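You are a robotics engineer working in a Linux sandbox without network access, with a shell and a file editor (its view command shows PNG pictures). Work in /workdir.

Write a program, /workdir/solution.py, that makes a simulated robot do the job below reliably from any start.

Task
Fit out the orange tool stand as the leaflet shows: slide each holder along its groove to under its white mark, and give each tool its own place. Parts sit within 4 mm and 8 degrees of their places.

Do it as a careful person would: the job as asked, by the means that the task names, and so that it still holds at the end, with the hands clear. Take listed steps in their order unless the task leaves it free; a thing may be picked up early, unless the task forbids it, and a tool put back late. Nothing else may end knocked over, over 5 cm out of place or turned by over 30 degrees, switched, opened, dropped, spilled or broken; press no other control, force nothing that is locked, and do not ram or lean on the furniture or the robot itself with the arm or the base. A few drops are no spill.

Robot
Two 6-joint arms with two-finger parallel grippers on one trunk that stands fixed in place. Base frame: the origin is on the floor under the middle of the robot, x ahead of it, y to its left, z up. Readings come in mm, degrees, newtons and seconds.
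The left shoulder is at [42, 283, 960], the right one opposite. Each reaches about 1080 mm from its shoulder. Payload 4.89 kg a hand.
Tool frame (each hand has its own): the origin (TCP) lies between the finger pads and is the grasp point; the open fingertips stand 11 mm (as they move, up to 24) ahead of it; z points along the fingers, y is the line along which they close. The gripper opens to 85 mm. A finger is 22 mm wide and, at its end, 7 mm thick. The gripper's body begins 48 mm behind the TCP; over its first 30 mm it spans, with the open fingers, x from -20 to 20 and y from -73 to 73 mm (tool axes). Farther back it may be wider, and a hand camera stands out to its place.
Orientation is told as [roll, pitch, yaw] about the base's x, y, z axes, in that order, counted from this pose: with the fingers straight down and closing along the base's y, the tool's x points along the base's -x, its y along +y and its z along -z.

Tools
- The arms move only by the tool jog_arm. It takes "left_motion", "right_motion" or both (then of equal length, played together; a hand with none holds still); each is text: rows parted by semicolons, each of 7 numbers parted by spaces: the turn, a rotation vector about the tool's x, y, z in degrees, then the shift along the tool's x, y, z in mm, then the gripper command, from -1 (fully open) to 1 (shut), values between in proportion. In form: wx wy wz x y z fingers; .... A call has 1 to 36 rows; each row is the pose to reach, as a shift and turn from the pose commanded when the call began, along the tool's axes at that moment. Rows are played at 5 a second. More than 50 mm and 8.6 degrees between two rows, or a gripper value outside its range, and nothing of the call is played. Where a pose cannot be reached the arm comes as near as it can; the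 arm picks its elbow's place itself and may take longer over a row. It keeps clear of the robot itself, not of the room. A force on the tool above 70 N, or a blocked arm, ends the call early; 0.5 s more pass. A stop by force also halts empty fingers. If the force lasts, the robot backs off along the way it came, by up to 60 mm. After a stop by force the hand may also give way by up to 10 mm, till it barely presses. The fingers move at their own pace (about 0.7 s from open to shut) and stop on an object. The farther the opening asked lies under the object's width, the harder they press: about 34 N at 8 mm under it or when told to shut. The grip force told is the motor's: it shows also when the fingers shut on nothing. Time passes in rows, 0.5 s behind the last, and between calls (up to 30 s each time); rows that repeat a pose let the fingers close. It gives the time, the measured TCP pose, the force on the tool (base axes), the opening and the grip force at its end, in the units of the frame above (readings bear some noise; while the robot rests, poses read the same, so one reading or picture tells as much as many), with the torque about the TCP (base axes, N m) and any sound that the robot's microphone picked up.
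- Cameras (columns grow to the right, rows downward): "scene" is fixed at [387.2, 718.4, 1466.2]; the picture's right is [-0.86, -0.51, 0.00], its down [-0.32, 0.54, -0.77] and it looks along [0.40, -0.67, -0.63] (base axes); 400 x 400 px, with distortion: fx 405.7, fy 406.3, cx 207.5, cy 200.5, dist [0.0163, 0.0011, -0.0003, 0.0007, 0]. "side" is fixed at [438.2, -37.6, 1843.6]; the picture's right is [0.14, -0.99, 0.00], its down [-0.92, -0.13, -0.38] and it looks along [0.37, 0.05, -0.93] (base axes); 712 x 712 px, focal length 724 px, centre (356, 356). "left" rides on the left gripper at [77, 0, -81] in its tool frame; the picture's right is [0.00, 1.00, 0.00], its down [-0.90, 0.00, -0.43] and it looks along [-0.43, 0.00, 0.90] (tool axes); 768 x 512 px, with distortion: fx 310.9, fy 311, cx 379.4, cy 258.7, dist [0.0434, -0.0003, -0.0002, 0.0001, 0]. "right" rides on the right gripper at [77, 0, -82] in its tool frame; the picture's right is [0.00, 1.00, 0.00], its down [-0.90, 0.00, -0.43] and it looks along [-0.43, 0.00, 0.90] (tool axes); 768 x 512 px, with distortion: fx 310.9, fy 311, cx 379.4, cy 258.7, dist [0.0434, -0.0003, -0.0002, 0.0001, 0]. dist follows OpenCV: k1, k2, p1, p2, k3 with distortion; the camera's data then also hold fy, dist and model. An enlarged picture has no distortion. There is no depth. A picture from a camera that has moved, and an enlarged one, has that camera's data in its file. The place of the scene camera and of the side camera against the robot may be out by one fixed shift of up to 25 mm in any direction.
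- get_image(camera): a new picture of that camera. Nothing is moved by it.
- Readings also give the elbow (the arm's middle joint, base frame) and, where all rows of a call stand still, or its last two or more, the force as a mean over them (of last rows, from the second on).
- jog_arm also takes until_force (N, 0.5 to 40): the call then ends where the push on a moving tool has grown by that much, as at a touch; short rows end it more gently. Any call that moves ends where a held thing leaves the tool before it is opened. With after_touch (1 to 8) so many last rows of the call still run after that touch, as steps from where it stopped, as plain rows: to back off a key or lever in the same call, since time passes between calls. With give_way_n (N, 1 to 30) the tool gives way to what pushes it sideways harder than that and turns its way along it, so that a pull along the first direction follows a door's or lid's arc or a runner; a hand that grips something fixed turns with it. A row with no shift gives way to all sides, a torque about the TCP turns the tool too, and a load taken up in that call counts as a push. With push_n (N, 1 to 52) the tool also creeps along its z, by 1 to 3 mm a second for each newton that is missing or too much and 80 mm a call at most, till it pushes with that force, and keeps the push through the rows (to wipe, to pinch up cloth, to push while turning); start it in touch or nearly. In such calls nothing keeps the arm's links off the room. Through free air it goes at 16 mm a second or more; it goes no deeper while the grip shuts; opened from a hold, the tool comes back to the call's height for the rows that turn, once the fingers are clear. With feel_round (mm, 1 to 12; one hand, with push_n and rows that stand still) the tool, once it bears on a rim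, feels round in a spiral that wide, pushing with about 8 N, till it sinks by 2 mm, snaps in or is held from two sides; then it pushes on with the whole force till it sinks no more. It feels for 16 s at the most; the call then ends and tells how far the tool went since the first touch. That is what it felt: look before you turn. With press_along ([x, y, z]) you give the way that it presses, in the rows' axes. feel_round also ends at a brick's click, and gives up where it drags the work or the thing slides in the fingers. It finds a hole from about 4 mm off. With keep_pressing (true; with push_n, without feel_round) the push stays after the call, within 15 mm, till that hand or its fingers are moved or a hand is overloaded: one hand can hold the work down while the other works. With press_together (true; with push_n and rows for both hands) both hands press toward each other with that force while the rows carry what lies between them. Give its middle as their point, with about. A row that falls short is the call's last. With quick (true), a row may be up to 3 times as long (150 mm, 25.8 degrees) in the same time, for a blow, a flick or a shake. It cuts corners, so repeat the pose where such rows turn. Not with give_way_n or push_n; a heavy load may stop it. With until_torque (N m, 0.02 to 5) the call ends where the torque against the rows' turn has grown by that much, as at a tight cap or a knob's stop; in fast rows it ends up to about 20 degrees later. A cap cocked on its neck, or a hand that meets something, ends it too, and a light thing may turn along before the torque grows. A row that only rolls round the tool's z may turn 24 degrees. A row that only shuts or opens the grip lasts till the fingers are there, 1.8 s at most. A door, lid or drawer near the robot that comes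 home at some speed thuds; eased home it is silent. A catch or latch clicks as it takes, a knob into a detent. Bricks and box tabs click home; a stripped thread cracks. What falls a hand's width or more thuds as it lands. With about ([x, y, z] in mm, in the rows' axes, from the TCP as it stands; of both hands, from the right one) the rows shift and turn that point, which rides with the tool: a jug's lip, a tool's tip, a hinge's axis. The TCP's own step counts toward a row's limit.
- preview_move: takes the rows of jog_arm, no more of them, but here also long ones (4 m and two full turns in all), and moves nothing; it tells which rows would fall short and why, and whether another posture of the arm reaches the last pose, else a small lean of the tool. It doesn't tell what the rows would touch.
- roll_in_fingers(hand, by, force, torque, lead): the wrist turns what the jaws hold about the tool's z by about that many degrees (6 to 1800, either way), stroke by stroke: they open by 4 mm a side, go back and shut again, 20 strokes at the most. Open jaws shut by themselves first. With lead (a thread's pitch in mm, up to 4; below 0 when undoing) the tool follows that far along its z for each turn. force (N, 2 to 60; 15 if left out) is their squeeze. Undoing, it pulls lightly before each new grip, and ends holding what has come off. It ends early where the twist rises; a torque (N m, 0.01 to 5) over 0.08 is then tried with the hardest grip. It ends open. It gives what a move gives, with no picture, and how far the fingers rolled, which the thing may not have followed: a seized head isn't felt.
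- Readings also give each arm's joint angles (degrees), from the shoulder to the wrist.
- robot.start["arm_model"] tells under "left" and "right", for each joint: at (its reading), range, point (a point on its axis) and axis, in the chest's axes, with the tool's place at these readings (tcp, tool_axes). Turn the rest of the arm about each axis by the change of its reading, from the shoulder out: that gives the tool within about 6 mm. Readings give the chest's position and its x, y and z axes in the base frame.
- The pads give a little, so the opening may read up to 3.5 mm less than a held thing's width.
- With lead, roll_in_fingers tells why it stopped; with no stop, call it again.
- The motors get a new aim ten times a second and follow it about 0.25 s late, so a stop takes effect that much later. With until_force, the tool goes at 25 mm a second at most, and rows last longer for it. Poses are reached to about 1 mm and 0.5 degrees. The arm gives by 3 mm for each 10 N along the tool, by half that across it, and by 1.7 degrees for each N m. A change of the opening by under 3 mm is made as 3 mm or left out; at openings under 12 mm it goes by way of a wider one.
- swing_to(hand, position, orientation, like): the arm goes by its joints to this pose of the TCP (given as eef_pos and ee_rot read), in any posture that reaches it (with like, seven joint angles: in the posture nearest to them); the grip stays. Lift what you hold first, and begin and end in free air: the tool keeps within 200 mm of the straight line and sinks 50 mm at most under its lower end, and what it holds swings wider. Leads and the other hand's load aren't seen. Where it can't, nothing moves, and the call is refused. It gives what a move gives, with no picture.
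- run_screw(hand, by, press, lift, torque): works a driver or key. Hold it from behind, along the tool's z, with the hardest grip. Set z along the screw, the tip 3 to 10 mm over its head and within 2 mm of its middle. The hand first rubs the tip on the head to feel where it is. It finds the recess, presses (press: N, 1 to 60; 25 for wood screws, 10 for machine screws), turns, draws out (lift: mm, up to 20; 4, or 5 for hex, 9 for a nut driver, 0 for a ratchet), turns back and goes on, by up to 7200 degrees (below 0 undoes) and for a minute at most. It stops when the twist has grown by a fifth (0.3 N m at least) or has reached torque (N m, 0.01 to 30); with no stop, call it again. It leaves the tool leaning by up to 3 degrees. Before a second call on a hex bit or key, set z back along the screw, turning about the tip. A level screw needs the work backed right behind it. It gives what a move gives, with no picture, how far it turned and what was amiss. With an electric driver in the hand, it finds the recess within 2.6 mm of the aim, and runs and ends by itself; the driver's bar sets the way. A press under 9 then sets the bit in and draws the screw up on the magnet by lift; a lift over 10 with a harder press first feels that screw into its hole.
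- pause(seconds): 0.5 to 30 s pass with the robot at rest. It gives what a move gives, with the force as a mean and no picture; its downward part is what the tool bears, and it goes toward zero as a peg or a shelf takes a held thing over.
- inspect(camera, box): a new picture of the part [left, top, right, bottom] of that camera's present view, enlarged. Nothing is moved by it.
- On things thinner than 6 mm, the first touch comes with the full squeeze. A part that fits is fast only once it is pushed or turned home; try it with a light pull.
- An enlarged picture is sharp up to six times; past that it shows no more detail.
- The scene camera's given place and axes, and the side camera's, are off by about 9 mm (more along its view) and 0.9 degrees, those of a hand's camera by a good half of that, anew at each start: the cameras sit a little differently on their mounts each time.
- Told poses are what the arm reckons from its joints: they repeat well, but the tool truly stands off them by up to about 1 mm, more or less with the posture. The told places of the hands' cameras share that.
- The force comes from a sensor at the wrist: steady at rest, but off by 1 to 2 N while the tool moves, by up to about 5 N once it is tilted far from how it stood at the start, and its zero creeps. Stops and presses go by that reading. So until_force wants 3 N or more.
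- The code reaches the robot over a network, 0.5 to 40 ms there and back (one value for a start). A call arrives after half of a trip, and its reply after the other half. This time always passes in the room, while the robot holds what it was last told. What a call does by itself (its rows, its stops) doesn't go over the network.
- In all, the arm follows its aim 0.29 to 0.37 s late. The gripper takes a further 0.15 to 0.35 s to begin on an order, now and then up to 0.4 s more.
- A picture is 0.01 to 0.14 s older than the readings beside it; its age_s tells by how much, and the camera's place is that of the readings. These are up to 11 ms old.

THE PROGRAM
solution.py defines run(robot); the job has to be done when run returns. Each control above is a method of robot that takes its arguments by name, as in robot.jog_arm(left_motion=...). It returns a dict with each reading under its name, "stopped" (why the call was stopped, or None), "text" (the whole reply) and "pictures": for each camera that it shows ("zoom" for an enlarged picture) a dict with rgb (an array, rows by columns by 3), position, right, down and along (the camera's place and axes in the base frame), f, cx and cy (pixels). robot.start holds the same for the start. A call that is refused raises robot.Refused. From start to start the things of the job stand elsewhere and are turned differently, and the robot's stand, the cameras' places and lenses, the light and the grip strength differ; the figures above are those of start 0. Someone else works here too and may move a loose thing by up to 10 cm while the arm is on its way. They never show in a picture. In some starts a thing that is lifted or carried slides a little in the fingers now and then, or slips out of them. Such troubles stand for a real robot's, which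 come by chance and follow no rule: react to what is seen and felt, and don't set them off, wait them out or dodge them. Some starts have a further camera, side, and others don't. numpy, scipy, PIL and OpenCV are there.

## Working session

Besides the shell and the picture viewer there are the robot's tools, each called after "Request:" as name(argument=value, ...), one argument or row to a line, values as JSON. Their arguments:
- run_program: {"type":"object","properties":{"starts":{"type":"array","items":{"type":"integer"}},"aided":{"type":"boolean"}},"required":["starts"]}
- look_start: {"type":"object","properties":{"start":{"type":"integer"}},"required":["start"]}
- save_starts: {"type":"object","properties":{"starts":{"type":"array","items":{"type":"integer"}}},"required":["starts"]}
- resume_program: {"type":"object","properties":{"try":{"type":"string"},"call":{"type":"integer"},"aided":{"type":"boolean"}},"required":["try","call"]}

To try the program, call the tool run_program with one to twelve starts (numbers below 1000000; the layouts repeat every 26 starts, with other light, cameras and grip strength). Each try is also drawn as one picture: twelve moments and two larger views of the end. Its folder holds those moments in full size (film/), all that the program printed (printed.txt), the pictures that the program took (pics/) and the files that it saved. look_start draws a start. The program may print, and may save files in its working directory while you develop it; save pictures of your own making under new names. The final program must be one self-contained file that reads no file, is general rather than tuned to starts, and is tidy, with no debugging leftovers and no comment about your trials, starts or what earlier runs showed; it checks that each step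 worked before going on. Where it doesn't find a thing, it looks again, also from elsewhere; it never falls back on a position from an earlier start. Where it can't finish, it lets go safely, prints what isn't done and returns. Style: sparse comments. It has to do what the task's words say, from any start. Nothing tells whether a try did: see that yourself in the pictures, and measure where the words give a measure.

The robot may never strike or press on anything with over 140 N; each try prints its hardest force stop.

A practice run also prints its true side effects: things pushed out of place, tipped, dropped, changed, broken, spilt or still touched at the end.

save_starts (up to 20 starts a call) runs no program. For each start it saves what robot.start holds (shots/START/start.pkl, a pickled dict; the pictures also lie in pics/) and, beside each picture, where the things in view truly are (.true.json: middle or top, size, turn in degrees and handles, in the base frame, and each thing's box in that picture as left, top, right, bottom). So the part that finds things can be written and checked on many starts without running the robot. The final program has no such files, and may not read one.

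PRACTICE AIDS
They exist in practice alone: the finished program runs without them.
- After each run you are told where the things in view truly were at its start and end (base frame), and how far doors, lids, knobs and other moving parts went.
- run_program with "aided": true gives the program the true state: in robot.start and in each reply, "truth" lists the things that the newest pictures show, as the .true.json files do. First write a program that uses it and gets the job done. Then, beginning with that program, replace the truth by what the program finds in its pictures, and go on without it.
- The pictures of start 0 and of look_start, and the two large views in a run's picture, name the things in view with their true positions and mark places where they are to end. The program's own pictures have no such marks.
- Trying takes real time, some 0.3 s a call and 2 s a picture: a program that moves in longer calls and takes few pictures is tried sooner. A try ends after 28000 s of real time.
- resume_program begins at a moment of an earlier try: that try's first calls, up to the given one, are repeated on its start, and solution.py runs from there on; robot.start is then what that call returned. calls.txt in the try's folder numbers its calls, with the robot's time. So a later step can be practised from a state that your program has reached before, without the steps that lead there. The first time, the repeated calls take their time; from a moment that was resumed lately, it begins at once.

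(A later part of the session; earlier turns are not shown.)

```bash
cd /workdir && cat src/h_shop.py src/i_plan.py
```

```text
# ---------------------------------------------------------------- looking

LIKELY = 0.29

class Workshop:
    """What is known of the bench, and how to learn more by looking."""

    def __init__(self, robot):
        self.rng = np.random.default_rng(1)
        self.left, self.right = self.arms = [Arm(robot, hand, self.rng) for hand in HANDS]
        self.left.other, self.right.other = self.right, self.left
        self.fixed = {name: Body(name, shape) for name, shape in furniture().items()}
        self.board = self.fixed["board"]
        self.parts = {name: Part(name, model) for kind, model in models().items()
                      for name in (("inner peg", "outer peg") if kind == "peg" else (kind,))}
        self.unexplored = Body("unexplored bench", plain(box((-282, 411), (-451, 960), (0, 115))))

    def bodies(self, *but):
        everything = [*self.fixed.values(), *self.parts.values(), self.unexplored]
        return [body for body in everything if body.T is not None and body not in but]

    def park(self, arm):
        if not arm.parked:
            arm.travel(arm.rest, self.bodies())

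    def roomy(self, arm, q, opening):
        return gaps(arm.balls(q[None], opening), self.bodies()).min() > 7

    def go(self, arm, q, opening=None):
        """Parks the other arm and travels to q; a load stays over the bench. Empty fingers take on the opening."""
        def over_bench(places):
            return np.all(apply(inv(self.board.T), places)[:, :2] > BENCH_LOW + 20, axis=1)

        self.park(arm.other)
        if opening is not None and (opening < arm.asked or self.roomy(arm, arm.q, opening)):
            arm.asked = opening
        arm.travel(q, self.bodies(arm.load), over_bench if arm.load else None)
        if opening is not None and arm.asked != opening:
            arm.grip(opening)

    def vantage(self, arms, points, need, distance, used=(), along=(0.2, 0, -1), spread=(0.5, 0.5, 0)):
        """The arm and joint angles from which a camera sees the most of the points, from a new side."""
        count, rng = 4000, self.rng
        target = points[rng.choice(len(points), count, p=need / need.sum())]
        along = unit(rng.normal(along, spread, (count, 3)))
        right = unit(np.cross(rng.normal(size=(count, 3)), along))
        eyes = target - along * distance * rng.uniform(0.85, 1.3, (count, 1))
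        cameras = np.tile(np.eye(4), (count, 1, 1))
        cameras[:, :3] = np.stack([right, np.cross(along, right), along, eyes], axis=-1)
        cameras = cameras @ turn(EX, -12)
        options = []
        for arm in arms:
            q = joints(arm.hand, cameras @ inv(CAMERA))
            index = np.flatnonzero(~np.isnan(q[:, 0]))
            local = apply(inv(cameras[index]), points)
            x, y = local[..., 0] / local[..., 2], local[..., 1] / local[..., 2]
            seen = (local[..., 2] > 0) & (np.abs(x) < 1.0) & (y > -0.68) & (y < 0.15)
            a, b = apply(inv(self.board.T), eyes[index])[:, None] - 9 * EX, apply(inv(self.board.T), points) - 9 * EX
            cross = a + (b - a) * (a[..., :1] / (a - b)[..., :1])
            seen &= (a[..., 0] * b[..., 0] > 0) | (np.abs(cross[..., 1]) > BOARD_END + 12) | (cross[..., 2] > BOARD_TOP + 20)
            gain = (seen * worth(eyes[index, None] - points, distance)) @ need
            gain *= np.exp(-norm((q[index] - arm.q) * STRIDE) / 3000) * (1 - 0.5 * strain(q[index]))
            for view in used:
                gain *= np.clip(norm(eyes[index] - view.T[:3, 3]) / (0.5 * distance), 0.1, 1)
            options += [(g, arm, q[i]) for g, i in zip(gain, index) if g > 0]
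        options.sort(key=lambda option: -option[0])
        for gain, arm, q in options[:300]:
            balls = arm.balls(q[None], WIDE_OPEN)
            if min(gaps(balls, self.bodies()).min(), arm.own_gap(balls, arm.other.rest)[0]) > 18:
                return gain, arm, q
        return 0, None, None

    def locate_stand(self):
        views = []
        for pitch, yaw in (-35, -12), (-20, 15), (-45, -35):
            for arm in self.arms:
                T = shift(540, 270 * arm.side, 1150) @ turn(EZ, yaw * arm.side) @ turn(EY, pitch) @ FINGERS_DOWN
                arm.asked = WIDE_OPEN
                arm.travel(joints(arm.hand, T)[0], [])
            views += [arm.look() for arm in self.arms]
            self.board.T = find_stand(views, self.rng)
            if self.calibrate(views):
                return views
        raise Trouble("the orange stand is not to be seen")

    def calibrate(self, views):
        found = calibrate(views, self.board, self.fixed["feet"].shape, [arm.mount for arm in self.arms])
        for body in self.fixed.values():
            body.T = self.board.T
        return found

    def bench_points(self, spacing, centre=None, radius=np.inf):
        x, y = np.meshgrid(np.arange(BENCH_LOW[0] + 10, BENCH_HIGH[0], spacing), np.arange(BENCH_LOW[1] + 10, 560, spacing))
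        points = np.c_[x.ravel(), y.ravel(), np.zeros(x.size)]
        points = apply(self.board.T, points[self.board.shape.distance(points + 15 * EZ) > 5])
        return points if centre is None else points[norm((points - centre)[:, :2]) < radius]

    def search(self, views, centre=None, radius=np.inf):
        screens = [self.fixed[name] for name in ("board", "posts", "block", "clamp post", "shelf")]
        return Search(views, self.bench_points(4.5, centre, radius), self.bench_points(20), screens)

    def explore(self, arms, points, need, used, distance=300):
        """Takes a picture of the points that need it most, and lessens their need."""
        gain, arm, q = self.vantage(arms, points + 15 * EZ, need, distance, used)
        if gain < 0.004 * len(points):
            return []
        self.go(arm, q, WIDE_OPEN)
        view = arm.look()
        need *= 1 - 0.6 * worth(view.T[:3, 3] - points, distance) * view.shows(points + 15 * EZ, [self.board])
        return [view]

    def survey(self):
        """Finds the stand, then the parts."""
        views = self.locate_stand()
        self.unexplored.T = self.board.T
        points = self.bench_points(35)
        x, y = apply(inv(self.board.T), points)[:, :2].T
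        close = []
        for arm in self.arms:
            need = np.where((x < 0) | (y > 0), 1.0, 0.5) * np.clip(0.5 + arm.side * y / 200, 0, 1)
            for _ in range(5):
                close += self.explore([arm], points, need, close)
        views += close
        self.calibrate(views)
        for _ in range(4):
            search = self.search(views)
            for part in self.parts.values():
                if part.T is None:
                    score, T = search.find(part.model, self.bodies(self.unexplored))
                    part.T = T if score > LIKELY else None
            if all(part.T is not None for part in self.parts.values()):
                break
            need = np.exp(-3 * sum(worth(view.T[:3, 3] - points, 300) * view.shows(points + 15 * EZ, search.screens)
                                   for view in views))
            for _ in range(2):
                views += self.explore(self.arms, points, need, views)
        self.unexplored.T = None

    def seek(self, part):
        """Looks for a part that is not where it was: first near there, then all over the bench."""
        for centre, radius, looks in (part.last_seen, 150, 3), (None, np.inf, 8):
            points, views = self.bench_points(30, centre, radius), []
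            need = np.ones(len(points))
            for _ in range(looks if len(points) and (centre is not None or radius == np.inf) else 0):
                views += self.explore(self.arms, points, need, views)
                if len(views) > 1:
                    score, T = self.search(views, centre, radius).find(part.model, self.bodies(part), fallen=True)
                    if score > LIKELY + 0.05:
                        part.T = T
                        return
        part.last_seen = None
        raise Stuck(f"the {part.name} is not to be found")

    def lose(self, part):
        part.last_seen, part.T, part.placed = part.middle, None, False

    def confirm(self, view, target):
        """Brings the loose parts in a view up to date. Raises Moved if the target or another one has been moved."""
        changed = []
        for part in [part for part in self.bodies() if isinstance(part, Part) and not part.placed]:
            others, T, tilt = self.bodies(part), part.T, 0.5 if part.upright else 3
            if part is not target and norm(part.middle - view.T[:3, 3]) > 330:
                continue
            freedom = freedoms((tilt, tilt, 3), (3, 3, 0.4))
            fit = Fit([view], part.shape, T, freedom, others)
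            if part is not target and (fit.seen < 40 or fit.agreement > 0.35):
                continue
            search = self.search([view], part.middle, 125)
            here = search.judge(part.model, fit.T, others)[0]
            score, elsewhere = search.find(part.model, others)
            rival = Fit([view], part.shape, elsewhere, freedom, others) if score > max(1.2 * here, LIKELY) else fit
            if rival.agreement > fit.agreement + 0.05:
                part.T = rival.T
            elif part is target and here < LIKELY - 0.08 and fit.agreement < 0.4:
                self.lose(part)
                raise Moved(f"the {part.name} is gone")
            elif part is target:
                part.T = fit.T
            if max(part.off(T)) > 6:
                changed.append(part.name)
        if changed:
            raise Moved(f"the {changed[0]} has moved")

    def sight_load(self, arm, view):
        """Measures how the load sits in the fingers."""
        part, pads = arm.load, apply(inv(arm.hold), (fingertip(arm.opening) - 12) * EZ)
        freedom, others = freedoms((1.5, 6, 1.5), (4, 0.7, 4), arm.T), self.bodies(part)

        def fit(x=0, z=0, degrees=0):
            T = arm.T @ shift(x, 0, z) @ turn(EY, degrees) @ arm.hold
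            return Fit([view], part.shape, T, freedom, others, (2.5, 1.0, 0.5, 0.3), pads)

        best = fit()
        if best.agreement < 0.5:
            trials = [fit(*start) for start in itertools.product((-6, 0, 6), (-3, 4, 11), (-12, 0, 12))]
            best = max(trials + [best], key=lambda trial: trial.agreement + 0.05 * (trial is best))
        if best.agreement > 0.25:
            arm.hold = inv(arm.T) @ best.T
        part.T = arm.T @ arm.hold

    def sight_board(self, view, near):
        """The board's pose as this picture shows it, the truest near a point."""
        fit = Fit([view], self.board.shape, self.board.T, freedoms((0.1, 0.1, 0.15), (1, 1, 1)), self.bodies(self.board),
                  (1.5, 0.7, 0.4), apply(inv(self.board.T), near))
        return fit.T if fit.agreement > 0.4 else self.board.T

    def sight_holder(self, view, holder, near):
        """The pose of a hung holder as this picture shows it, or None. What is on the holder moves with it."""
        board, others = self.sight_board(view, near), self.bodies(holder, *holder.contents)
        y = (inv(self.board.T) @ holder.T)[1, 3]

        def fit(offset):
            contents = [Body(part.name, part.shape, shift(offset * board[:3, 1]) @ part.T) for part in holder.contents]
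            return Fit([view], holder.shape, board @ hung(holder.name, y + offset),
                       freedoms((0.15, 0.4, 0.2), (0.3, 3, 0.3), board), others + contents, (2.5, 1, 0.5))

        best = fit(0)
        if best.agreement < 0.65 and best.seen > 30:
            best = max([best, *map(fit, range(-48, 49, 8))], key=lambda trial: trial.agreement + 0.05 * (trial is best))
        if best.agreement < 0.45 or best.seen < 30:
            return None
        holder.move(self.board.T @ hung(holder.name, (inv(board) @ best.T)[1, 3]))
        return best.T


# ---------------------------------------------------------------- choosing a grasp

BACK, CLEAR = 60.0, 32.0


class Rating:
    """The cost of each of many ways for the tool, and the loose parts that block it. tools has a row for each
    station of the ways; at the last one the fingers open and draw back. carried are the load's gaps to the bodies."""

    def __init__(self, shop, arm, part, tools, closed, opened, back, carried=FAR, margin=4):
        self.bodies, stations = shop.bodies(part), len(tools)
        loose = np.array([isinstance(body, Part) and not body.placed and body.name != "disc" for body in self.bodies])
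        self.tools = np.concatenate([tools, [tools[-1] @ shift(0, 0, -d) for d in (0, 0.4 * back, back)]])
        q = self.q = joints(arm.hand, self.tools).reshape(*self.tools.shape[:2], 6)
        live = np.all(np.abs(np.diff(q, axis=0)) < 40, axis=(0, 2))
        gap, self.promise = np.full((len(live), len(loose)), FAR), np.where(live, 0.0, -np.inf)
        np.minimum(gap, carried, out=gap)
        for k in dict.fromkeys([stations, stations - 1, len(q) - 1, *range(len(q))]):
            index = np.flatnonzero(live)
            balls = arm.balls(q[k, index], np.broadcast_to(closed if k < stations else opened, live.shape)[index])
            balls[:, np.r_[:33, -9:0], 3] += margin
            gap[index] = np.minimum(gap[index], gaps(balls, self.bodies))
            least = gap[index][:, ~loose].min(axis=1)
            if k in (0, stations - 1, len(q) - 1):
                least = np.minimum(least, arm.own_gap(balls, arm.other.rest) + margin + 2)
            live[index] = least > 2
            self.promise[index] += np.minimum(least, 2) + 30 * live[index]
        self.blocked = (gap < 3) & loose
        tight = 3 * np.clip(1 - gap / [6 if body.name == "bench" else 14 for body in self.bodies], 0, 1) ** 2
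        self.cost = np.where(live, tight.sum(axis=1) + 6 * self.blocked.sum(axis=1) + 3 * strain(q).max(axis=0) ** 2, np.inf)

    def blockers(self, index):
        return [body for body, blocked in zip(self.bodies, self.blocked[index]) if blocked]


def lifts(T):
    return np.array([shift(0, 0, z) @ T for z in (50, 25, 0)])


class Options:
    """The best way to use each of a part's grasps along a path, among the part's symmetries."""

    def __init__(self, shop, arm, part, path, back, carried=FAR, wanted=None):
        T, width, _ = part.model.grasps
        self.wanted = np.arange(len(T)) if wanted is None else np.flatnonzero(wanted)
        self.count = len(part.model.symmetries)
        self.hands = (part.model.symmetries @ T[self.wanted, None]).reshape(-1, 4, 4)
        width = np.repeat(width[self.wanted], self.count)
        self.rating = Rating(shop, arm, part, path[:, None] @ self.hands, width, width + SPARE, back, carried)
        self.cost = np.full(len(T), np.inf)
        self.cost[self.wanted] = self.rating.cost.reshape(-1, self.count).min(axis=1)

    def best(self, grasp):
        first = np.searchsorted(self.wanted, grasp) * self.count
        return first + np.argmin(self.rating.cost[first:first + self.count])


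class Pick:
    """How an arm takes a part: hand is the tool's pose in the part's frame, hold the part's in the tool's once the
    fingers have shut, away the poses that lift it out, swept the balls that must stay clear."""

    def __init__(self, arm, part, cost, hand, hold, width, ratings):
        self.arm, self.part, self.cost, self.hand, self.hold, self.width = arm, part, cost, hand, hold, width
        rating, index = ratings[0]
        self.start, self.away = rating.q[-1, index], inv(rating.tools[-3, index]) @ rating.tools[-5::-1, index]
        self.blockers = list(dict.fromkeys(body for rating, index in ratings for body in rating.blockers(index)))
        self.q = np.vstack([rating.q[:, index] for rating, index in ratings])

    @property
    def swept(self):
        return self.arm.balls(self.q, self.width + SPARE, moved(self.hold, self.part.model.balls)).reshape(-1, 4)


def cheapest(picks):
    return min(picks, key=lambda pick: pick.cost, default=None)


def direct_pick(shop, part, T, places, failed=()):
    """The best grasp of a part lying at T that also suits its place, given each arm's options there."""
    grasps, width, own = part.model.grasps
    picks = []
    for arm, place in zip(shop.arms, places):
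        pick = Options(shop, arm, part, lifts(T), BACK, wanted=place.cost < np.inf)
        cost = own + pick.cost + place.cost + 0.3 * arm.parked + shunned(failed, arm, grasps)
        k = np.argmin(cost)
        if cost[k] < np.inf:
            i = pick.best(k)
            ratings = [(pick.rating, i), (place.rating, place.best(k))]
            picks.append(Pick(arm, part, cost[k], pick.hands[i], inv(pick.hands[i]), width[k], ratings))
    return cheapest(picks)


def shunned(failed, arm, hands):
    """A cost for the tool poses that are turned much like those of picks that failed."""
    return sum(1.5 * (np.einsum("sij,nij->ns", (pick.part.model.symmetries @ pick.hand)[:, :3, :3], hands[:, :3, :3])
                      .max(axis=1) > 2.9) for pick in failed if pick.arm is arm)


def any_pick(shop, part, failed=()):
    """The best grasp by which a part can be taken from where it is, if need be a skewed one, and set down again."""
    model, rng, picks = part.model, shop.rng, []
    grasps, width, own = model.grasps
    down = -model.rests[0][2, :3] @ model.symmetries[:, :3, :3]
    steep = np.max(np.einsum("sj,nj->ns", down, grasps[:, :3, 2]) - np.abs(down @ grasps[:, :3, 1].T).T, axis=1)
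    own = own + 12 * np.maximum(0.6 - steep, 0)
    limit = np.array([16, 8, 16, 4, 0, 3.0])
    for arm in shop.arms:
        count = 60000
        k, spin = rng.integers(len(grasps), size=count), rng.integers(len(model.symmetries), size=count)
        skew = limit * rng.uniform(-1, 1, (count, 6)) * (rng.random((count, 1)) < 0.8)
        for _ in range(5):
            square = model.symmetries[spin] @ grasps[k]
            hands = square @ twists(skew)
            keep = np.flatnonzero(~np.isnan(joints(arm.hand, part.T @ hands)[:, 0]) & ((part.T @ hands)[:, 2, 2] < -0.2))[:2500]
            fingers = moved(hands[keep], gripper(width[k[keep]] + SPARE))
            keep = keep[np.min(part.shape.distance(fingers[..., :3]) - fingers[..., 3], axis=1) > 0.5]
            if not len(keep):
                break
            k, spin, skew, square, hands = k[keep], spin[keep], skew[keep], square[keep], hands[keep]
            lifted = shift(0, 0, 20) @ part.T @ hands
            tools = np.array([lifted @ shift(0, 0, -BACK), lifted, part.T @ hands])
            rating = Rating(shop, arm, part, tools, width[k], width[k] + SPARE, BACK, margin=1)
            cost = rating.cost + own[k] + (norm(skew[:, :3] * (1, 0, 0.7)) / 8) ** 2 + shunned(failed, arm, hands)
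            order = np.lexsort((-rating.promise, cost))[:25]
            i = order[0]
            if cost[i] < np.inf:
                hold = inv(square[i] @ twists(skew[i:i + 1] * (0, 1, 0, 1, 0, 1))[0])
                picks.append(Pick(arm, part, cost[i], hands[i], hold, width[k[i]], [(rating, i)]))
            if cost[i] < 3:
                break
            order = np.tile(order, 40)
            k, spin = k[order], spin[order]
            skew = np.clip(skew[order] + 0.2 * limit * rng.normal(size=(len(order), 6)), -limit, limit)
    return cheapest(picks)
```

```bash
cd /workdir && cat src/j_job.py; cat dev_log.py lg.sh
```

```text
# ---------------------------------------------------------------- the steps of the leaflet

class Step:
    """A part, its support, its place in the support's frame and the poses in that frame that lead there."""

    def __init__(self, part, support, place, way):
        self.part, self.support, self.place, self.way = part, support, place, np.array(way)
        self.failed, self.trouble = [], None

    @property
    def goal(self):
        return self.support.T @ self.place

    @property
    def path(self):
        return self.support.T @ self.way

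    def carried(self, shop):
        bodies = shop.bodies(self.part)
        gap = gaps(moved(self.path, self.part.model.balls), bodies).min(axis=0)
        return np.where([body is self.support for body in bodies], FAR, gap)

    def options(self, shop):
        return [Options(shop, arm, self.part, self.path, CLEAR, self.carried(shop)) for arm in shop.arms]

    def sight(self, shop, arm):
        """Looks at the load and its support. Returns what gives the tool's pose for the part's in the support's frame."""
        view = arm.look()
        shop.sight_load(arm, view)
        support, hand = self.sight_support(shop, view), inv(arm.hold)
        return lambda local: support @ local @ hand

    def error(self):
        """How far the part's middle is from its place, in the support's axes."""
        return apply(inv(self.support.T), self.part.middle) - apply(self.place, self.part.shape.middle)

    def correction(self):
        """The point of the part to push, the way to push it and the fingers' opening, if it needs that."""
        return None


class Hang(Step):
    """A holder enters its groove at one end of the board, tipped back a little, which gives it the most play.
    If it can only be held for so far, it is pushed for the rest."""

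    def __init__(self, part, board, side, tongue_width, flank, held_for=np.inf):
        mark, self.groove = MARKS[part.name]
        self.side, self.flank, self.mouth = side, np.array(flank, float), side * (BOARD_END + tongue_width / 2)
        self.depth = min(held_for, abs(self.mouth - mark))
        way = [shift(-35, 0, 20) @ self.entered(-10), self.entered(-10)]
        way += [self.entered(d) for d in np.linspace(0, self.depth, int(self.depth / 40) + 2)]
        super().__init__(part, board, hung(part.name, mark), way)

    def entered(self, depth):
        return shift(-0.9, self.mouth - self.side * depth, self.groove + 1.3) @ turn(EY, 3) @ shift(0, 0, -NECK)

    def sight_support(self, shop, view):
        return shop.sight_board(view, self.part.middle)

    def deliver(self, shop, arm):
        along = -self.side * self.support.T[:3, 1]
        arm.line(self.sight(shop, arm)(self.entered(-10)), 8, until_force=6)
        for x, z in (0, 0), (0, 0), (0, 3), (0, -3), (-2, 0):
            tool = self.sight(shop, arm)
            arm.reach(tool(shift(x, 0, z) @ self.entered(-4)))
            arm.feel(along)
            if self.progress(arm, tool) > 12 and self.runs_true(shop, arm):
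                tool = self.sight(shop, arm)
                for _ in range(4):
                    if abs(self.depth - self.progress(arm, tool)) > 1:
                        arm.line(shift((self.depth - self.progress(arm, tool)) * along) @ arm.aim, 5, until_force=12)
                if self.progress(arm, tool) > 30:
                    return
            arm.line(shift((-10 - self.progress(arm, tool)) * along) @ arm.aim, 5)
        arm.line(shift(-35, 0, 20) @ arm.aim)
        raise Trouble(f"the {self.part.name} does not enter its groove")

    def progress(self, arm, tool):
        return -self.side * (arm.T[:3, 3] - tool(self.entered(0))[:3, 3]) @ self.support.T[:3, 1]

    def runs_true(self, shop, arm):
        """Whether the held holder lies level and in line with its groove."""
        self.sight(shop, arm)
        local = inv(self.support.T) @ self.part.T
        x, _, z = apply(local, (0, 0, NECK))
        return abs(x + 1) < 4.5 and abs(z - self.groove - 1) < 6 and abs(local[2, 1]) < 0.15

    def find(self, shop, view):
        return shop.sight_holder(view, self.part, self.part.middle) is not None

    def correction(self):
        miss = self.error()[1]
        if abs(miss) > 1.8:
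            return self.flank * (1, np.sign(miss), 1), -miss * self.support.T[:3, 1], 0


class Stow(Step):
    """A part goes on a holder."""

    def __init__(self, part, holder, place, way):
        super().__init__(part, holder, place, way)
        holder.tenants.append(part)

    def sight_support(self, shop, view):
        T = shop.sight_holder(view, self.support, self.part.middle)
        return shop.sight_board(view, self.part.middle) @ inv(shop.board.T) @ self.support.T if T is None else T

    def find(self, shop, view):
        support = self.sight_support(shop, view)
        starts = [inv(self.support.T) @ self.part.T, self.place]
        fits = [Fit([view], self.part.shape, support @ start, self.freedom, shop.bodies(self.part)) for start in starts]
        fit = max(fits, key=lambda fit: fit.agreement)
        if fit.agreement > 0.4 and fit.seen > 25:
            self.part.T = self.support.T @ inv(support) @ fit.T
            return True


class Lower(Stow):
    """A part goes straight down into its holder, by so far, until it is felt to stand."""

    freedom = freedoms((1, 1, 1.5), (0.7, 0.7, 0.4))

    def __init__(self, part, holder, place, depth):
        self.depth = depth
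        super().__init__(part, holder, place, [shift(0, 0, z) @ place for z in np.linspace(depth + 14, 0, 4)])

    def deliver(self, shop, arm):
        for x, y in (0, 0), (0, 0), (2, 0), (-2, 0), (0, 2), (0, -2):
            tool = self.sight(shop, arm)
            arm.reach(tool(shift(x, y, self.depth + 6) @ self.place))
            if arm.line(tool(shift(x, y, self.depth - 8) @ self.place), 1.5, until_force=3):
                arm.line(tool(shift(0, 0, 4) @ self.place), 5, until_force=5)
                free = arm.line(tool(shift(0, 0, -6) @ self.place), 1, until_force=3)
                if not free and (arm.T[:3, 3] - tool(self.place)[:3, 3])[2] < 4:
                    return
            arm.line(tool(self.way[0]), 15)
        raise Trouble(f"the {self.part.name} does not go in")


class Loop(Stow):
    """A ring goes over a peg. If it has to be let go early, it is pushed for the rest."""

    freedom = freedoms((1, 2.5, 2.5), (2.5, 0.7, 0.7))

    def __init__(self, part, peg, bore, middle, let_go):
        def at(x, drop=0):
            return shift(x, 0, PEG_HEIGHT - drop) @ turn(EY, -90)

        way = [at(-95), at(-67), at(let_go), at(let_go, bore - 6)]
        super().__init__(part, peg, at(middle, bore - 7), way)

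    def deliver(self, shop, arm):
        tool = self.sight(shop, arm)
        arm.reach(tool(self.way[0]))
        for local in self.way[1:-1]:
            if not arm.line(tool(local), 4, until_force=4):
                arm.line(tool(self.way[0]))
                raise Trouble(f"the {self.part.name} catches on its peg")
        arm.line(tool(self.way[-1]), 2, until_force=3)

    def correction(self):
        miss = self.error()[0]
        if miss < -2:
            front = -self.support.T[:3, 0] * self.part.shape.high[2] + 10 * EZ
            return front @ self.part.T[:3, :3], -miss * self.support.T[:3, 0], 40


def leaflet(parts, board):
    def in_rack(rack, names, level, depths):
        return [Lower(parts[name], parts[rack], shift(HOLE_DEPTH, y, level), depth)
                for name, y, depth in zip(names, (-HOLE_PITCH, 0, HOLE_PITCH), depths)]

    return [Hang(parts["pocket"], board, -1, 50, (-20, 31, 16)),
            Lower(parts["cork block"], parts["pocket"], shift(-22.8, 0, 37.6), 28),
            Hang(parts["walnut rack"], board, 1, 70, (-20, 56, 14), 55),
            *in_rack("walnut rack", ("gold centre", "black centre", "silver centre"), 27.7 - 40, (40, 40, 40)),
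            Hang(parts["beech rack"], board, 1, 70, (-20, 56, 11), 55),
            *in_rack("beech rack", ("blue tool", "green tool", "red tool"), 21.7, (85, 75, 60)),
            Hang(parts["inner peg"], board, -1, 34, (-20, 6.5, PEG_HEIGHT)),
            Hang(parts["outer peg"], board, -1, 34, (-20, 6.5, PEG_HEIGHT)),
            Loop(parts["tape"], parts["outer peg"], 25, -18.2, -18.2),
            Loop(parts["disc"], parts["inner peg"], 13, -12.2, -42)]


# ---------------------------------------------------------------- the job

class Fitter(Workshop):
    def __init__(self, robot):
        super().__init__(robot)
        self.steps = leaflet(self.parts, self.board)
        self.step_of = {step.part: step for step in self.steps}
        self.lanes = Body("lanes", plain(box((-95, 70), (-325, 325), (0, 300)), box((0, 400), (-260, 260), (0, 300))))

    @contextlib.contextmanager
    def turn_of(self, step):
        """Plans as if the steps before this one were done."""
        earlier = [(s, s.part.T) for s in self.steps[:self.steps.index(step)] if not s.part.placed]
        for s, _ in earlier:
            s.part.T, s.part.placed = s.goal, True
        try:
            yield
        finally:
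            for s, T in earlier:
                s.part.T, s.part.placed = T, False

    def take(self, pick):
        arm, part, ready = pick.arm, pick.part, min(pick.width + SPARE, WIDE_OPEN)
        self.go(arm, pick.start, WIDE_OPEN if self.roomy(arm, pick.start, WIDE_OPEN) else ready)
        self.confirm(arm.look(), part)
        grasp = part.T @ pick.hand
        arm.asked = ready
        arm.line(grasp @ shift(0, 0, -BACK))
        arm.reach(grasp @ shift(0, 0, -0.7 * BACK))
        arm.line(grasp, 5, until_force=6)
        if apart(arm.T, grasp)[0] < 3.5:
            arm.grip(pick.width - 11)
            if pick.width - 6 < arm.opening < pick.width + 4:
                arm.load, arm.hold = part, pick.hold
                for away in pick.away:
                    arm.line(grasp @ away, 12)
                return
            arm.grip(ready)
        arm.line(grasp @ shift(0, 0, -BACK), 15)
        raise Trouble(f"the fingers missed the {part.name}")

    def let_go(self, arm):
        part, arm.load = arm.load, None
        part.T = arm.T @ arm.hold
        arm.grip(arm.opening + SPARE)
        arm.line(arm.aim @ shift(0, 0, -CLEAR), 10)

    def set_down(self, arm, swept=np.zeros((0, 4))):
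        """Puts the load on a free spot of the bench from which it can best be taken to its place."""
        part, step, count = arm.load, self.step_of[arm.load], 6000
        self.sight_load(arm, arm.look())
        self.lanes.T = self.board.T
        with self.turn_of(step):
            places = step.options(self)
        for rest in sorted(part.model.rests, key=lambda rest: angle(rest[2, :3], part.model.rests[0][2, :3])):
            low, high = BENCH_LOW + part.shape.radius + 12, (120, 500)
            spots = np.c_[np.zeros((count, 2)), self.rng.uniform(-180, 180, count), self.rng.uniform(low, high, (count, 2)), np.zeros(count)]
            spots = self.board.T @ twists(spots) @ rest @ part.model.symmetries[self.rng.integers(len(part.model.symmetries), size=count)]
            spots = spots[~np.isnan(joints(arm.hand, spots @ inv(arm.hold))[:, 0])][:1500]
            balls = moved(spots, part.model.balls[::1 + len(part.model.balls) // 40] + (0, 0, 0, 25))
            room = gaps(balls, self.bodies(part, self.fixed["bench"]) + [self.lanes]).min(axis=1) + 25
            centres = apply(spots, [part.shape.middle])
            low = swept[swept[:, 2] - swept[:, 3] < self.board.T[2, 3] + 100]
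            room = np.minimum(room, np.min(norm(centres - low[:, :3]) - low[:, 3], axis=1, initial=200) - part.shape.radius + 5)
            spots, room = spots[room > 10], room[room > 10]
            rating = Rating(self, arm, part, lifts(spots) @ inv(arm.hold), arm.opening, arm.opening + SPARE, CLEAR)
            cost = rating.cost + 3 * (1 - room / 55) ** 2 + 20 * rating.blocked.any(axis=1)
            best = []
            for i in np.argsort(cost + self.rng.uniform(0, 1, len(cost)))[:24]:
                if cost[i] < 20:
                    with self.turn_of(step):
                        onward = direct_pick(self, part, spots[i], places)
                    best.append((cost[i] + (onward.cost if onward else 40), i))
            if best:
                i = min(best)[1]
                self.go(arm, rating.q[0, i])
                self.sight_load(arm, arm.look())
                seat = spots[i] @ inv(arm.hold)
                arm.line(shift(0, 0, 7) @ seat, 5, until_force=5)
                arm.line(shift(0, 0, -2) @ seat, 0.6, until_force=3)
                self.let_go(arm)
                part.T = spots[i]
                return
        raise Trouble(f"there is no room to put the {part.name} down")

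    def move_aside(self, part, swept=np.zeros((0, 4)), depth=0):
        pick = any_pick(self, part, self.step_of[part].failed)
        if pick is None or depth > 2:
            raise Stuck(f"the {part.name} is out of reach")
        if pick.blockers:
            return self.move_aside(pick.blockers[0], np.vstack([swept, pick.swept]), depth + 1)
        self.attempt(pick)
        self.set_down(pick.arm, swept)

    def attempt(self, pick):
        try:
            self.take(pick)
        except Moved:
            raise
        except Trouble:
            self.step_of[pick.part].failed.append(pick)
            raise

    def fetch(self, step):
        """Takes the step's part in a way that suits its place, after moving it or what is in the way if need be."""
        for _ in range(8):
            for part in self.parts.values():
                if part.T is None and (part is step.part or part.last_seen is not None):
                    self.seek(part)
            places = step.options(self)
            if min(place.cost.min() for place in places) == np.inf:
                break
            pick = direct_pick(self, step.part, step.part.T, places, step.failed)
            if pick is None:
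                self.move_aside(step.part)
            elif pick.blockers:
                self.move_aside(pick.blockers[0], pick.swept)
            else:
                self.attempt(pick)
                return pick.arm
        raise Stuck(f"there is no way to take the {step.part.name} to its place")

    def bring(self, arm, step):
        """Carries the load to the start of its way."""
        hands = step.part.model.symmetries @ inv(arm.hold)
        rating = Rating(self, arm, step.part, step.path[:, None] @ hands, arm.opening, arm.opening + SPARE, CLEAR, step.carried(self))
        i = np.argmin(rating.cost)
        if rating.cost[i] == np.inf or rating.blocked[i].any():
            raise Trouble(f"the {step.part.name} is held the wrong way")
        arm.hold = inv(hands[i])
        self.go(arm, rating.q[0, i])

    def push(self, part, point, way, opening):
        """Pushes a point of a hung part along a way with the fingertips."""
        along, length = unit(way), norm(way)
        turns = np.array([swing(EZ, along) @ turn(EZ, spin) @ turn(EY, tilt)
                          for spin in range(0, 360, 15) for tilt in range(-70, 71, 10)])
        edge = 11 * np.clip(3 * turns[:, :3, 0] @ along, -1, 1)[:, None] * EX + fingertip(opening) * EZ
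        turns[:, :3, 3] = apply(part.T, point) - 25 * along - np.einsum("nij,nj->ni", turns[:, :3, :3], edge)
        for _ in range(8):
            balls = moved(inv(part.T) @ turns, gripper(opening))
            gap = part.shape.distance(balls[..., :3]) - balls[..., 3]
            turns[:, :3, 3] += gap.min(axis=1)[:, None] * along
        turns = turns[(gap[:, :PAD_BALLS].min(axis=1) < 0.2) & (gap[:, PAD_BALLS:].min(axis=1) > 3)]
        tools = np.array([shift(d * along) @ turns for d in np.linspace(-12, length, int(length / 40) + 2)])
        tools = np.concatenate([tools[:1] @ shift(0, 0, -CLEAR), tools])
        choices = []
        for arm in self.arms:
            rating = Rating(self, arm, part, tools, opening, opening, CLEAR)
            cost = rating.cost + 0.5 * arm.parked + (2 if opening else 0.5) * (1 - turns[:, :3, 2] @ along)
            cost += 20 * bool(opening) * turns[:, 2, 1] ** 2 + 20 * rating.blocked.any(axis=1)
            choices.append((cost.min(), arm, rating, np.argmin(cost)))
        cost, arm, rating, i = min(choices, key=lambda choice: choice[0])
        if cost > 20:
            raise Trouble(f"there is no room to push the {part.name}")
        self.go(arm, rating.q[0, i], opening)
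        arm.reach(tools[1, i])
        arm.line(shift((length + 12) * along) @ arm.aim, 4, until_force=12)
        gone = np.clip((arm.T[:3, 3] - turns[i, :3, 3]) @ along, 0, None)
        part.move(shift(gone * along) @ part.T)
        arm.line(shift(-6 * along) @ arm.aim)
        arm.line(arm.aim @ shift(0, 0, -CLEAR), 15)

    def faces(self, arm, step):
        """Whether the camera has a near view of the part, and one from the front unless it is far off its place."""
        camera = arm.T @ CAMERA
        x, y, z = apply(inv(camera), step.part.middle)
        sideways = abs(unit(step.part.middle - camera[:3, 3]) @ self.board.T[:3, 1])
        return z < 280 and abs(x) < 0.6 * z and -0.55 * z < y < 0.3 * z and (sideways < 0.55 or abs(step.error()[1]) > 10)

    def check(self, step):
        """Finds the part near where it was left on the stand, from more sides if need be."""
        part, views = step.part, []
        arm = next((arm for arm in self.arms if self.faces(arm, step)), None)
        for _ in range(3):
            if views or arm is None:
                _, arm, q = self.vantage(self.arms, part.middle[None], np.ones(1), 190, views, (1, 0, -0.9), (0, 0.2, 0.3))
                if arm is None:
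                    break
                self.go(arm, q, WIDE_OPEN)
            if arm.asked < WIDE_OPEN and self.roomy(arm, arm.q, WIDE_OPEN):
                arm.grip(WIDE_OPEN)
            views.append(arm.look())
            if step.find(self, views[-1]):
                return
        self.lose(part)
        raise Trouble(f"the {part.name} is not on the stand")

    def settle(self, step):
        """Checks a part on the stand and pushes it to its place if it is short of it."""
        self.check(step)
        for _ in range(4):
            if step.correction() is not None:
                self.push(step.part, *step.correction())
                self.check(step)
        distance, degrees = step.part.off(step.goal)
        if distance > 4 or degrees > 8:
            raise Trouble(f"the {step.part.name} is {distance:.0f} mm and {degrees:.0f} degrees off its place")

    def do(self, step):
        part = step.part
        if not part.placed:
            arm = self.fetch(step)
            self.bring(arm, step)
            try:
                step.deliver(self, arm)
            except Dropped:
                part.T, arm.load = arm.T @ arm.hold, None
            if arm.load:
                self.let_go(arm)
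            part.placed = True
        self.settle(step)

    def recover(self, trouble):
        """Frees the hands after a trouble."""
        for arm in self.arms:
            for _ in range(2):
                try:
                    if arm.load and not isinstance(trouble, Dropped):
                        self.set_down(arm)
                except Trouble as further:
                    trouble = further
            if arm.load:
                part = arm.load
                if not isinstance(trouble, Dropped):
                    arm.line(shift(0, 0, -400) @ arm.aim, 5, until_force=4)
                    self.let_go(arm)
                part.T, arm.load = arm.T @ arm.hold, None
                self.lose(part)

    def work(self, step):
        """Tries a step until it is done or patience is used up."""
        patience = 6
        while patience > 0 and (step.support is self.board or step.support.placed):
            try:
                self.do(step)
                step.trouble = None
                return
            except Trouble as trouble:
                step.trouble, patience = trouble, patience - trouble.weight
                self.recover(trouble)
        step.trouble = step.trouble or f"the {step.support.name} is not up"

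    def fit_out(self):
        """Does the steps in their order, then goes over them once more to see that all still holds."""
        self.survey()
        for step in self.steps + self.steps:
            self.work(step)
        for arm in self.arms:
            self.park(arm)
        for step in self.steps:
            if step.trouble:
                print(f"Not done: the {step.part.name}, because {step.trouble}.")


def run(robot):
    try:
        Fitter(robot).fit_out()
    except Trouble as trouble:
        print(f"The stand is not fitted out, because {trouble}.")
import time as _time, pickle as _pickle, traceback as _tb
np.set_printoptions(precision=2, suppress=True, linewidth=200)
_LOG = open('log.txt', 'w', buffering=1)
_S = dict(t=0, calls=0, pics=0, shop=None)
def log(*a): print(f"[{_S['calls']} t{_S['t']:.0f} c{_time.process_time():.0f}]", *a, file=_LOG)
def six(T): return np.r_[np.degrees(rotvec(T)), T[:3, 3]]
class _Robot:
    def __init__(self, r): self.r, self.start = r, r.start
    def __getattr__(self, n):
        def call(**k):
            rep = getattr(self.r, n)(**k); _S['calls'] += 1; _S['t'] = rep.get('t', _S['t'])
            if n == 'jog_arm' and (rep['stopped'] or 'until_force' in k):
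                h = 'left' if 'left_motion' in k else 'right'
                log('   jog', h[0], k.get('until_force'), 'F', np.array(rep[h + '_contact_force']), 'op', rep[h + '_opening'], str(rep['stopped'])[:70])
            if n == 'jog_arm' and rep.get('sound'): log('   sound', rep['sound'])
            return rep
        return call
def _wrap(cls, name, before=None, after=None):
    f = getattr(cls, name) if cls else globals()[name]
    def g(*a, **k):
        keep = before(*a, **k) if before else None
        try: r = f(*a, **k)
        except Trouble as e:
            log('  !', name, e); raise
        if after: after(keep, r, *a, **k)
        return r
    if cls: setattr(cls, name, g)
    else: globals()[name] = g
def _save(keep, v, arm, *a, **k):
    _S['pics'] += 1; w = _S['shop']
    _pickle.dump(dict(png=cv2.imencode('.png', v.rgb)[1], f=v.f, c=v.centre, balls=v.balls, hand=arm.hand, mount=v.mount.copy(), T=arm.T, q=arm.q, opening=arm.opening,
        load=arm.load and arm.load.name, hold=arm.hold, board=w.board.T, parts={n: (p.T, p.placed) for n, p in w.parts.items()}), open(f"v{_S['pics']:03d}.pkl", 'wb'))
    log('   look', _S['pics'], arm.hand[0])
_wrap(Arm, 'look', None, _save)
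_S['fits'] = []
_wrap(Fit, '__init__', None, lambda k, r, fit, *a, **kw: _S.__setitem__('fits', _S['fits'][-40:] + [fit]))
def _ag(n=1): return ' '.join(f'{f.agreement:.2f}/{f.seen:.0f}' for f in _S['fits'][-n:])
def _st(T): return six(inv(_S['shop'].board.T) @ T)
_wrap(Workshop, 'survey', None, lambda k, r, w: log('survey', six(w.board.T), six(w.left.mount), six(w.right.mount), '\n' + '\n'.join(f'     {n} {None if p.T is None else p.middle}' for n, p in w.parts.items())))
_wrap(Workshop, 'sight_load', lambda w, arm, v: (arm.hold, _S['fits'].clear()), lambda k, r, w, arm, v: log('  hold', six(arm.hold @ inv(k[0])), len(_S['fits']), f"{_S['fits'][0].agreement:.2f} best {max(f.agreement for f in _S['fits']):.2f}/{_S['fits'][0].seen:.0f}"))
_wrap(Workshop, 'sight_board', None, lambda k, r, w, v, near: log('  board', apply(r @ inv(w.board.T), near) - near, _ag()))
_wrap(Workshop, 'sight_holder', lambda *a: _S['fits'].clear(), lambda k, r, w, v, b, near: log('  holder', b.name, None if r is None else round((inv(w.board.T) @ b.T)[1, 3] - MARKS[b.name][0], 1), len(_S['fits']) - 1, f"{_S['fits'][1].agreement:.2f} best {max(f.agreement for f in _S['fits'][1:]):.2f}/{_S['fits'][1].seen:.0f}"))
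_wrap(Arm, 'feel', lambda arm, d: (arm.T, _S['t']), lambda k, r, arm, d: log('  feel', arm.T[:3, 3] - k[0][:3, 3], f"{_S['t'] - k[1]:.0f} s", arm.force))
_wrap(Hang, 'runs_true', None, lambda k, r, s, w, arm: log('  true', r, apply(inv(s.support.T) @ s.part.T, (0, 0, NECK)) - (0, s.mouth, s.groove), _st(s.part.T)[:3]))
_wrap(Fitter, 'let_go', lambda w, arm: log('  let_go', arm.load.name, _st(arm.T @ arm.hold)[3:]))
_wrap(Workshop, 'confirm', lambda w, v, p: p.T, lambda k, r, w, v, p: log('  confirm', p.name, six(inv(k) @ p.T), f'{Fit([v], p.shape, p.T, freedoms(), w.bodies(p), (0.5,)).agreement:.2f}'))
_wrap(Workshop, 'seek', lambda w, p: log(' seek', p.name), lambda k, r, w, p: log(' found', p.name, p.middle, _st(p.T)))
_wrap(Search, 'find', None, lambda k, r, s, m, *a, **kw: log('   find', [n for n, p in _S['shop'].parts.items() if p.model is m][0], f'{r[0]:.2f}'))
_wrap(Fitter, 'take', lambda w, p: log(' take', p.part.name, p.arm.hand, f'cost {p.cost:.1f} w {p.width}', 'z', (p.part.T @ p.hand)[:3, 2], 'x', (p.part.T @ p.hand)[:3, 0]), lambda k, r, w, p: log('  held', p.arm.opening, p.arm.force))
_wrap(Fitter, 'set_down', lambda w, arm, *a: (arm.load, log(' set_down'))[0], lambda k, r, w, arm, *a: log('  put', k.name, k.middle, _st(k.T)))
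_wrap(Fitter, 'bring', lambda w, arm, s: log(' bring'), lambda k, r, w, arm, s: log('  at z', arm.T[:3, 2], 'x', arm.T[:3, 0]))
_wrap(Fitter, 'push', lambda w, p, pt, way, o: (p.T, log(' push', p.name, way))[0], lambda k, r, w, p, *a: log('  pushed', p.T[:3, 3] - k[:3, 3]))
_wrap(Fitter, 'check', None, lambda k, r, w, s: log(' check', s.part.name, s.error(), np.array(s.part.off(s.goal)), _ag()))
_wrap(Fitter, 'do', lambda w, s: log('DO', s.part.name))
_wrap(Fitter, '__init__', None, lambda k, r, w, robot: _S.__setitem__('shop', w))
_run = run
def run(robot):
    try: _run(_Robot(robot))
    except Exception:
        log(_tb.format_exc()); raise
    finally: log('end')
#!/bin/bash
# lg.sh run from to [exclude]
awk -v a=$2 -v b=$3 '{n=substr($1,2)+0; if($1~/^\[/ && n>=a && n<=b) print}' runs/$1/log.txt | grep -v "${4:-zzzz}" | grep -v "   ! take\|   ! confirm\|jog . 6 F.*None" | sed 's/| t:.*//; s/stopped in row \([0-9]*\) ([a-z ]*): the force.*/stop \1/; s/stopped in row \([0-9]*\) ([a-z ]*)/stop \1/; s/ t[0-9]* c[0-9]*\]//; s/  */ /g; s/\[ /[/g' | cut -c1-140
```

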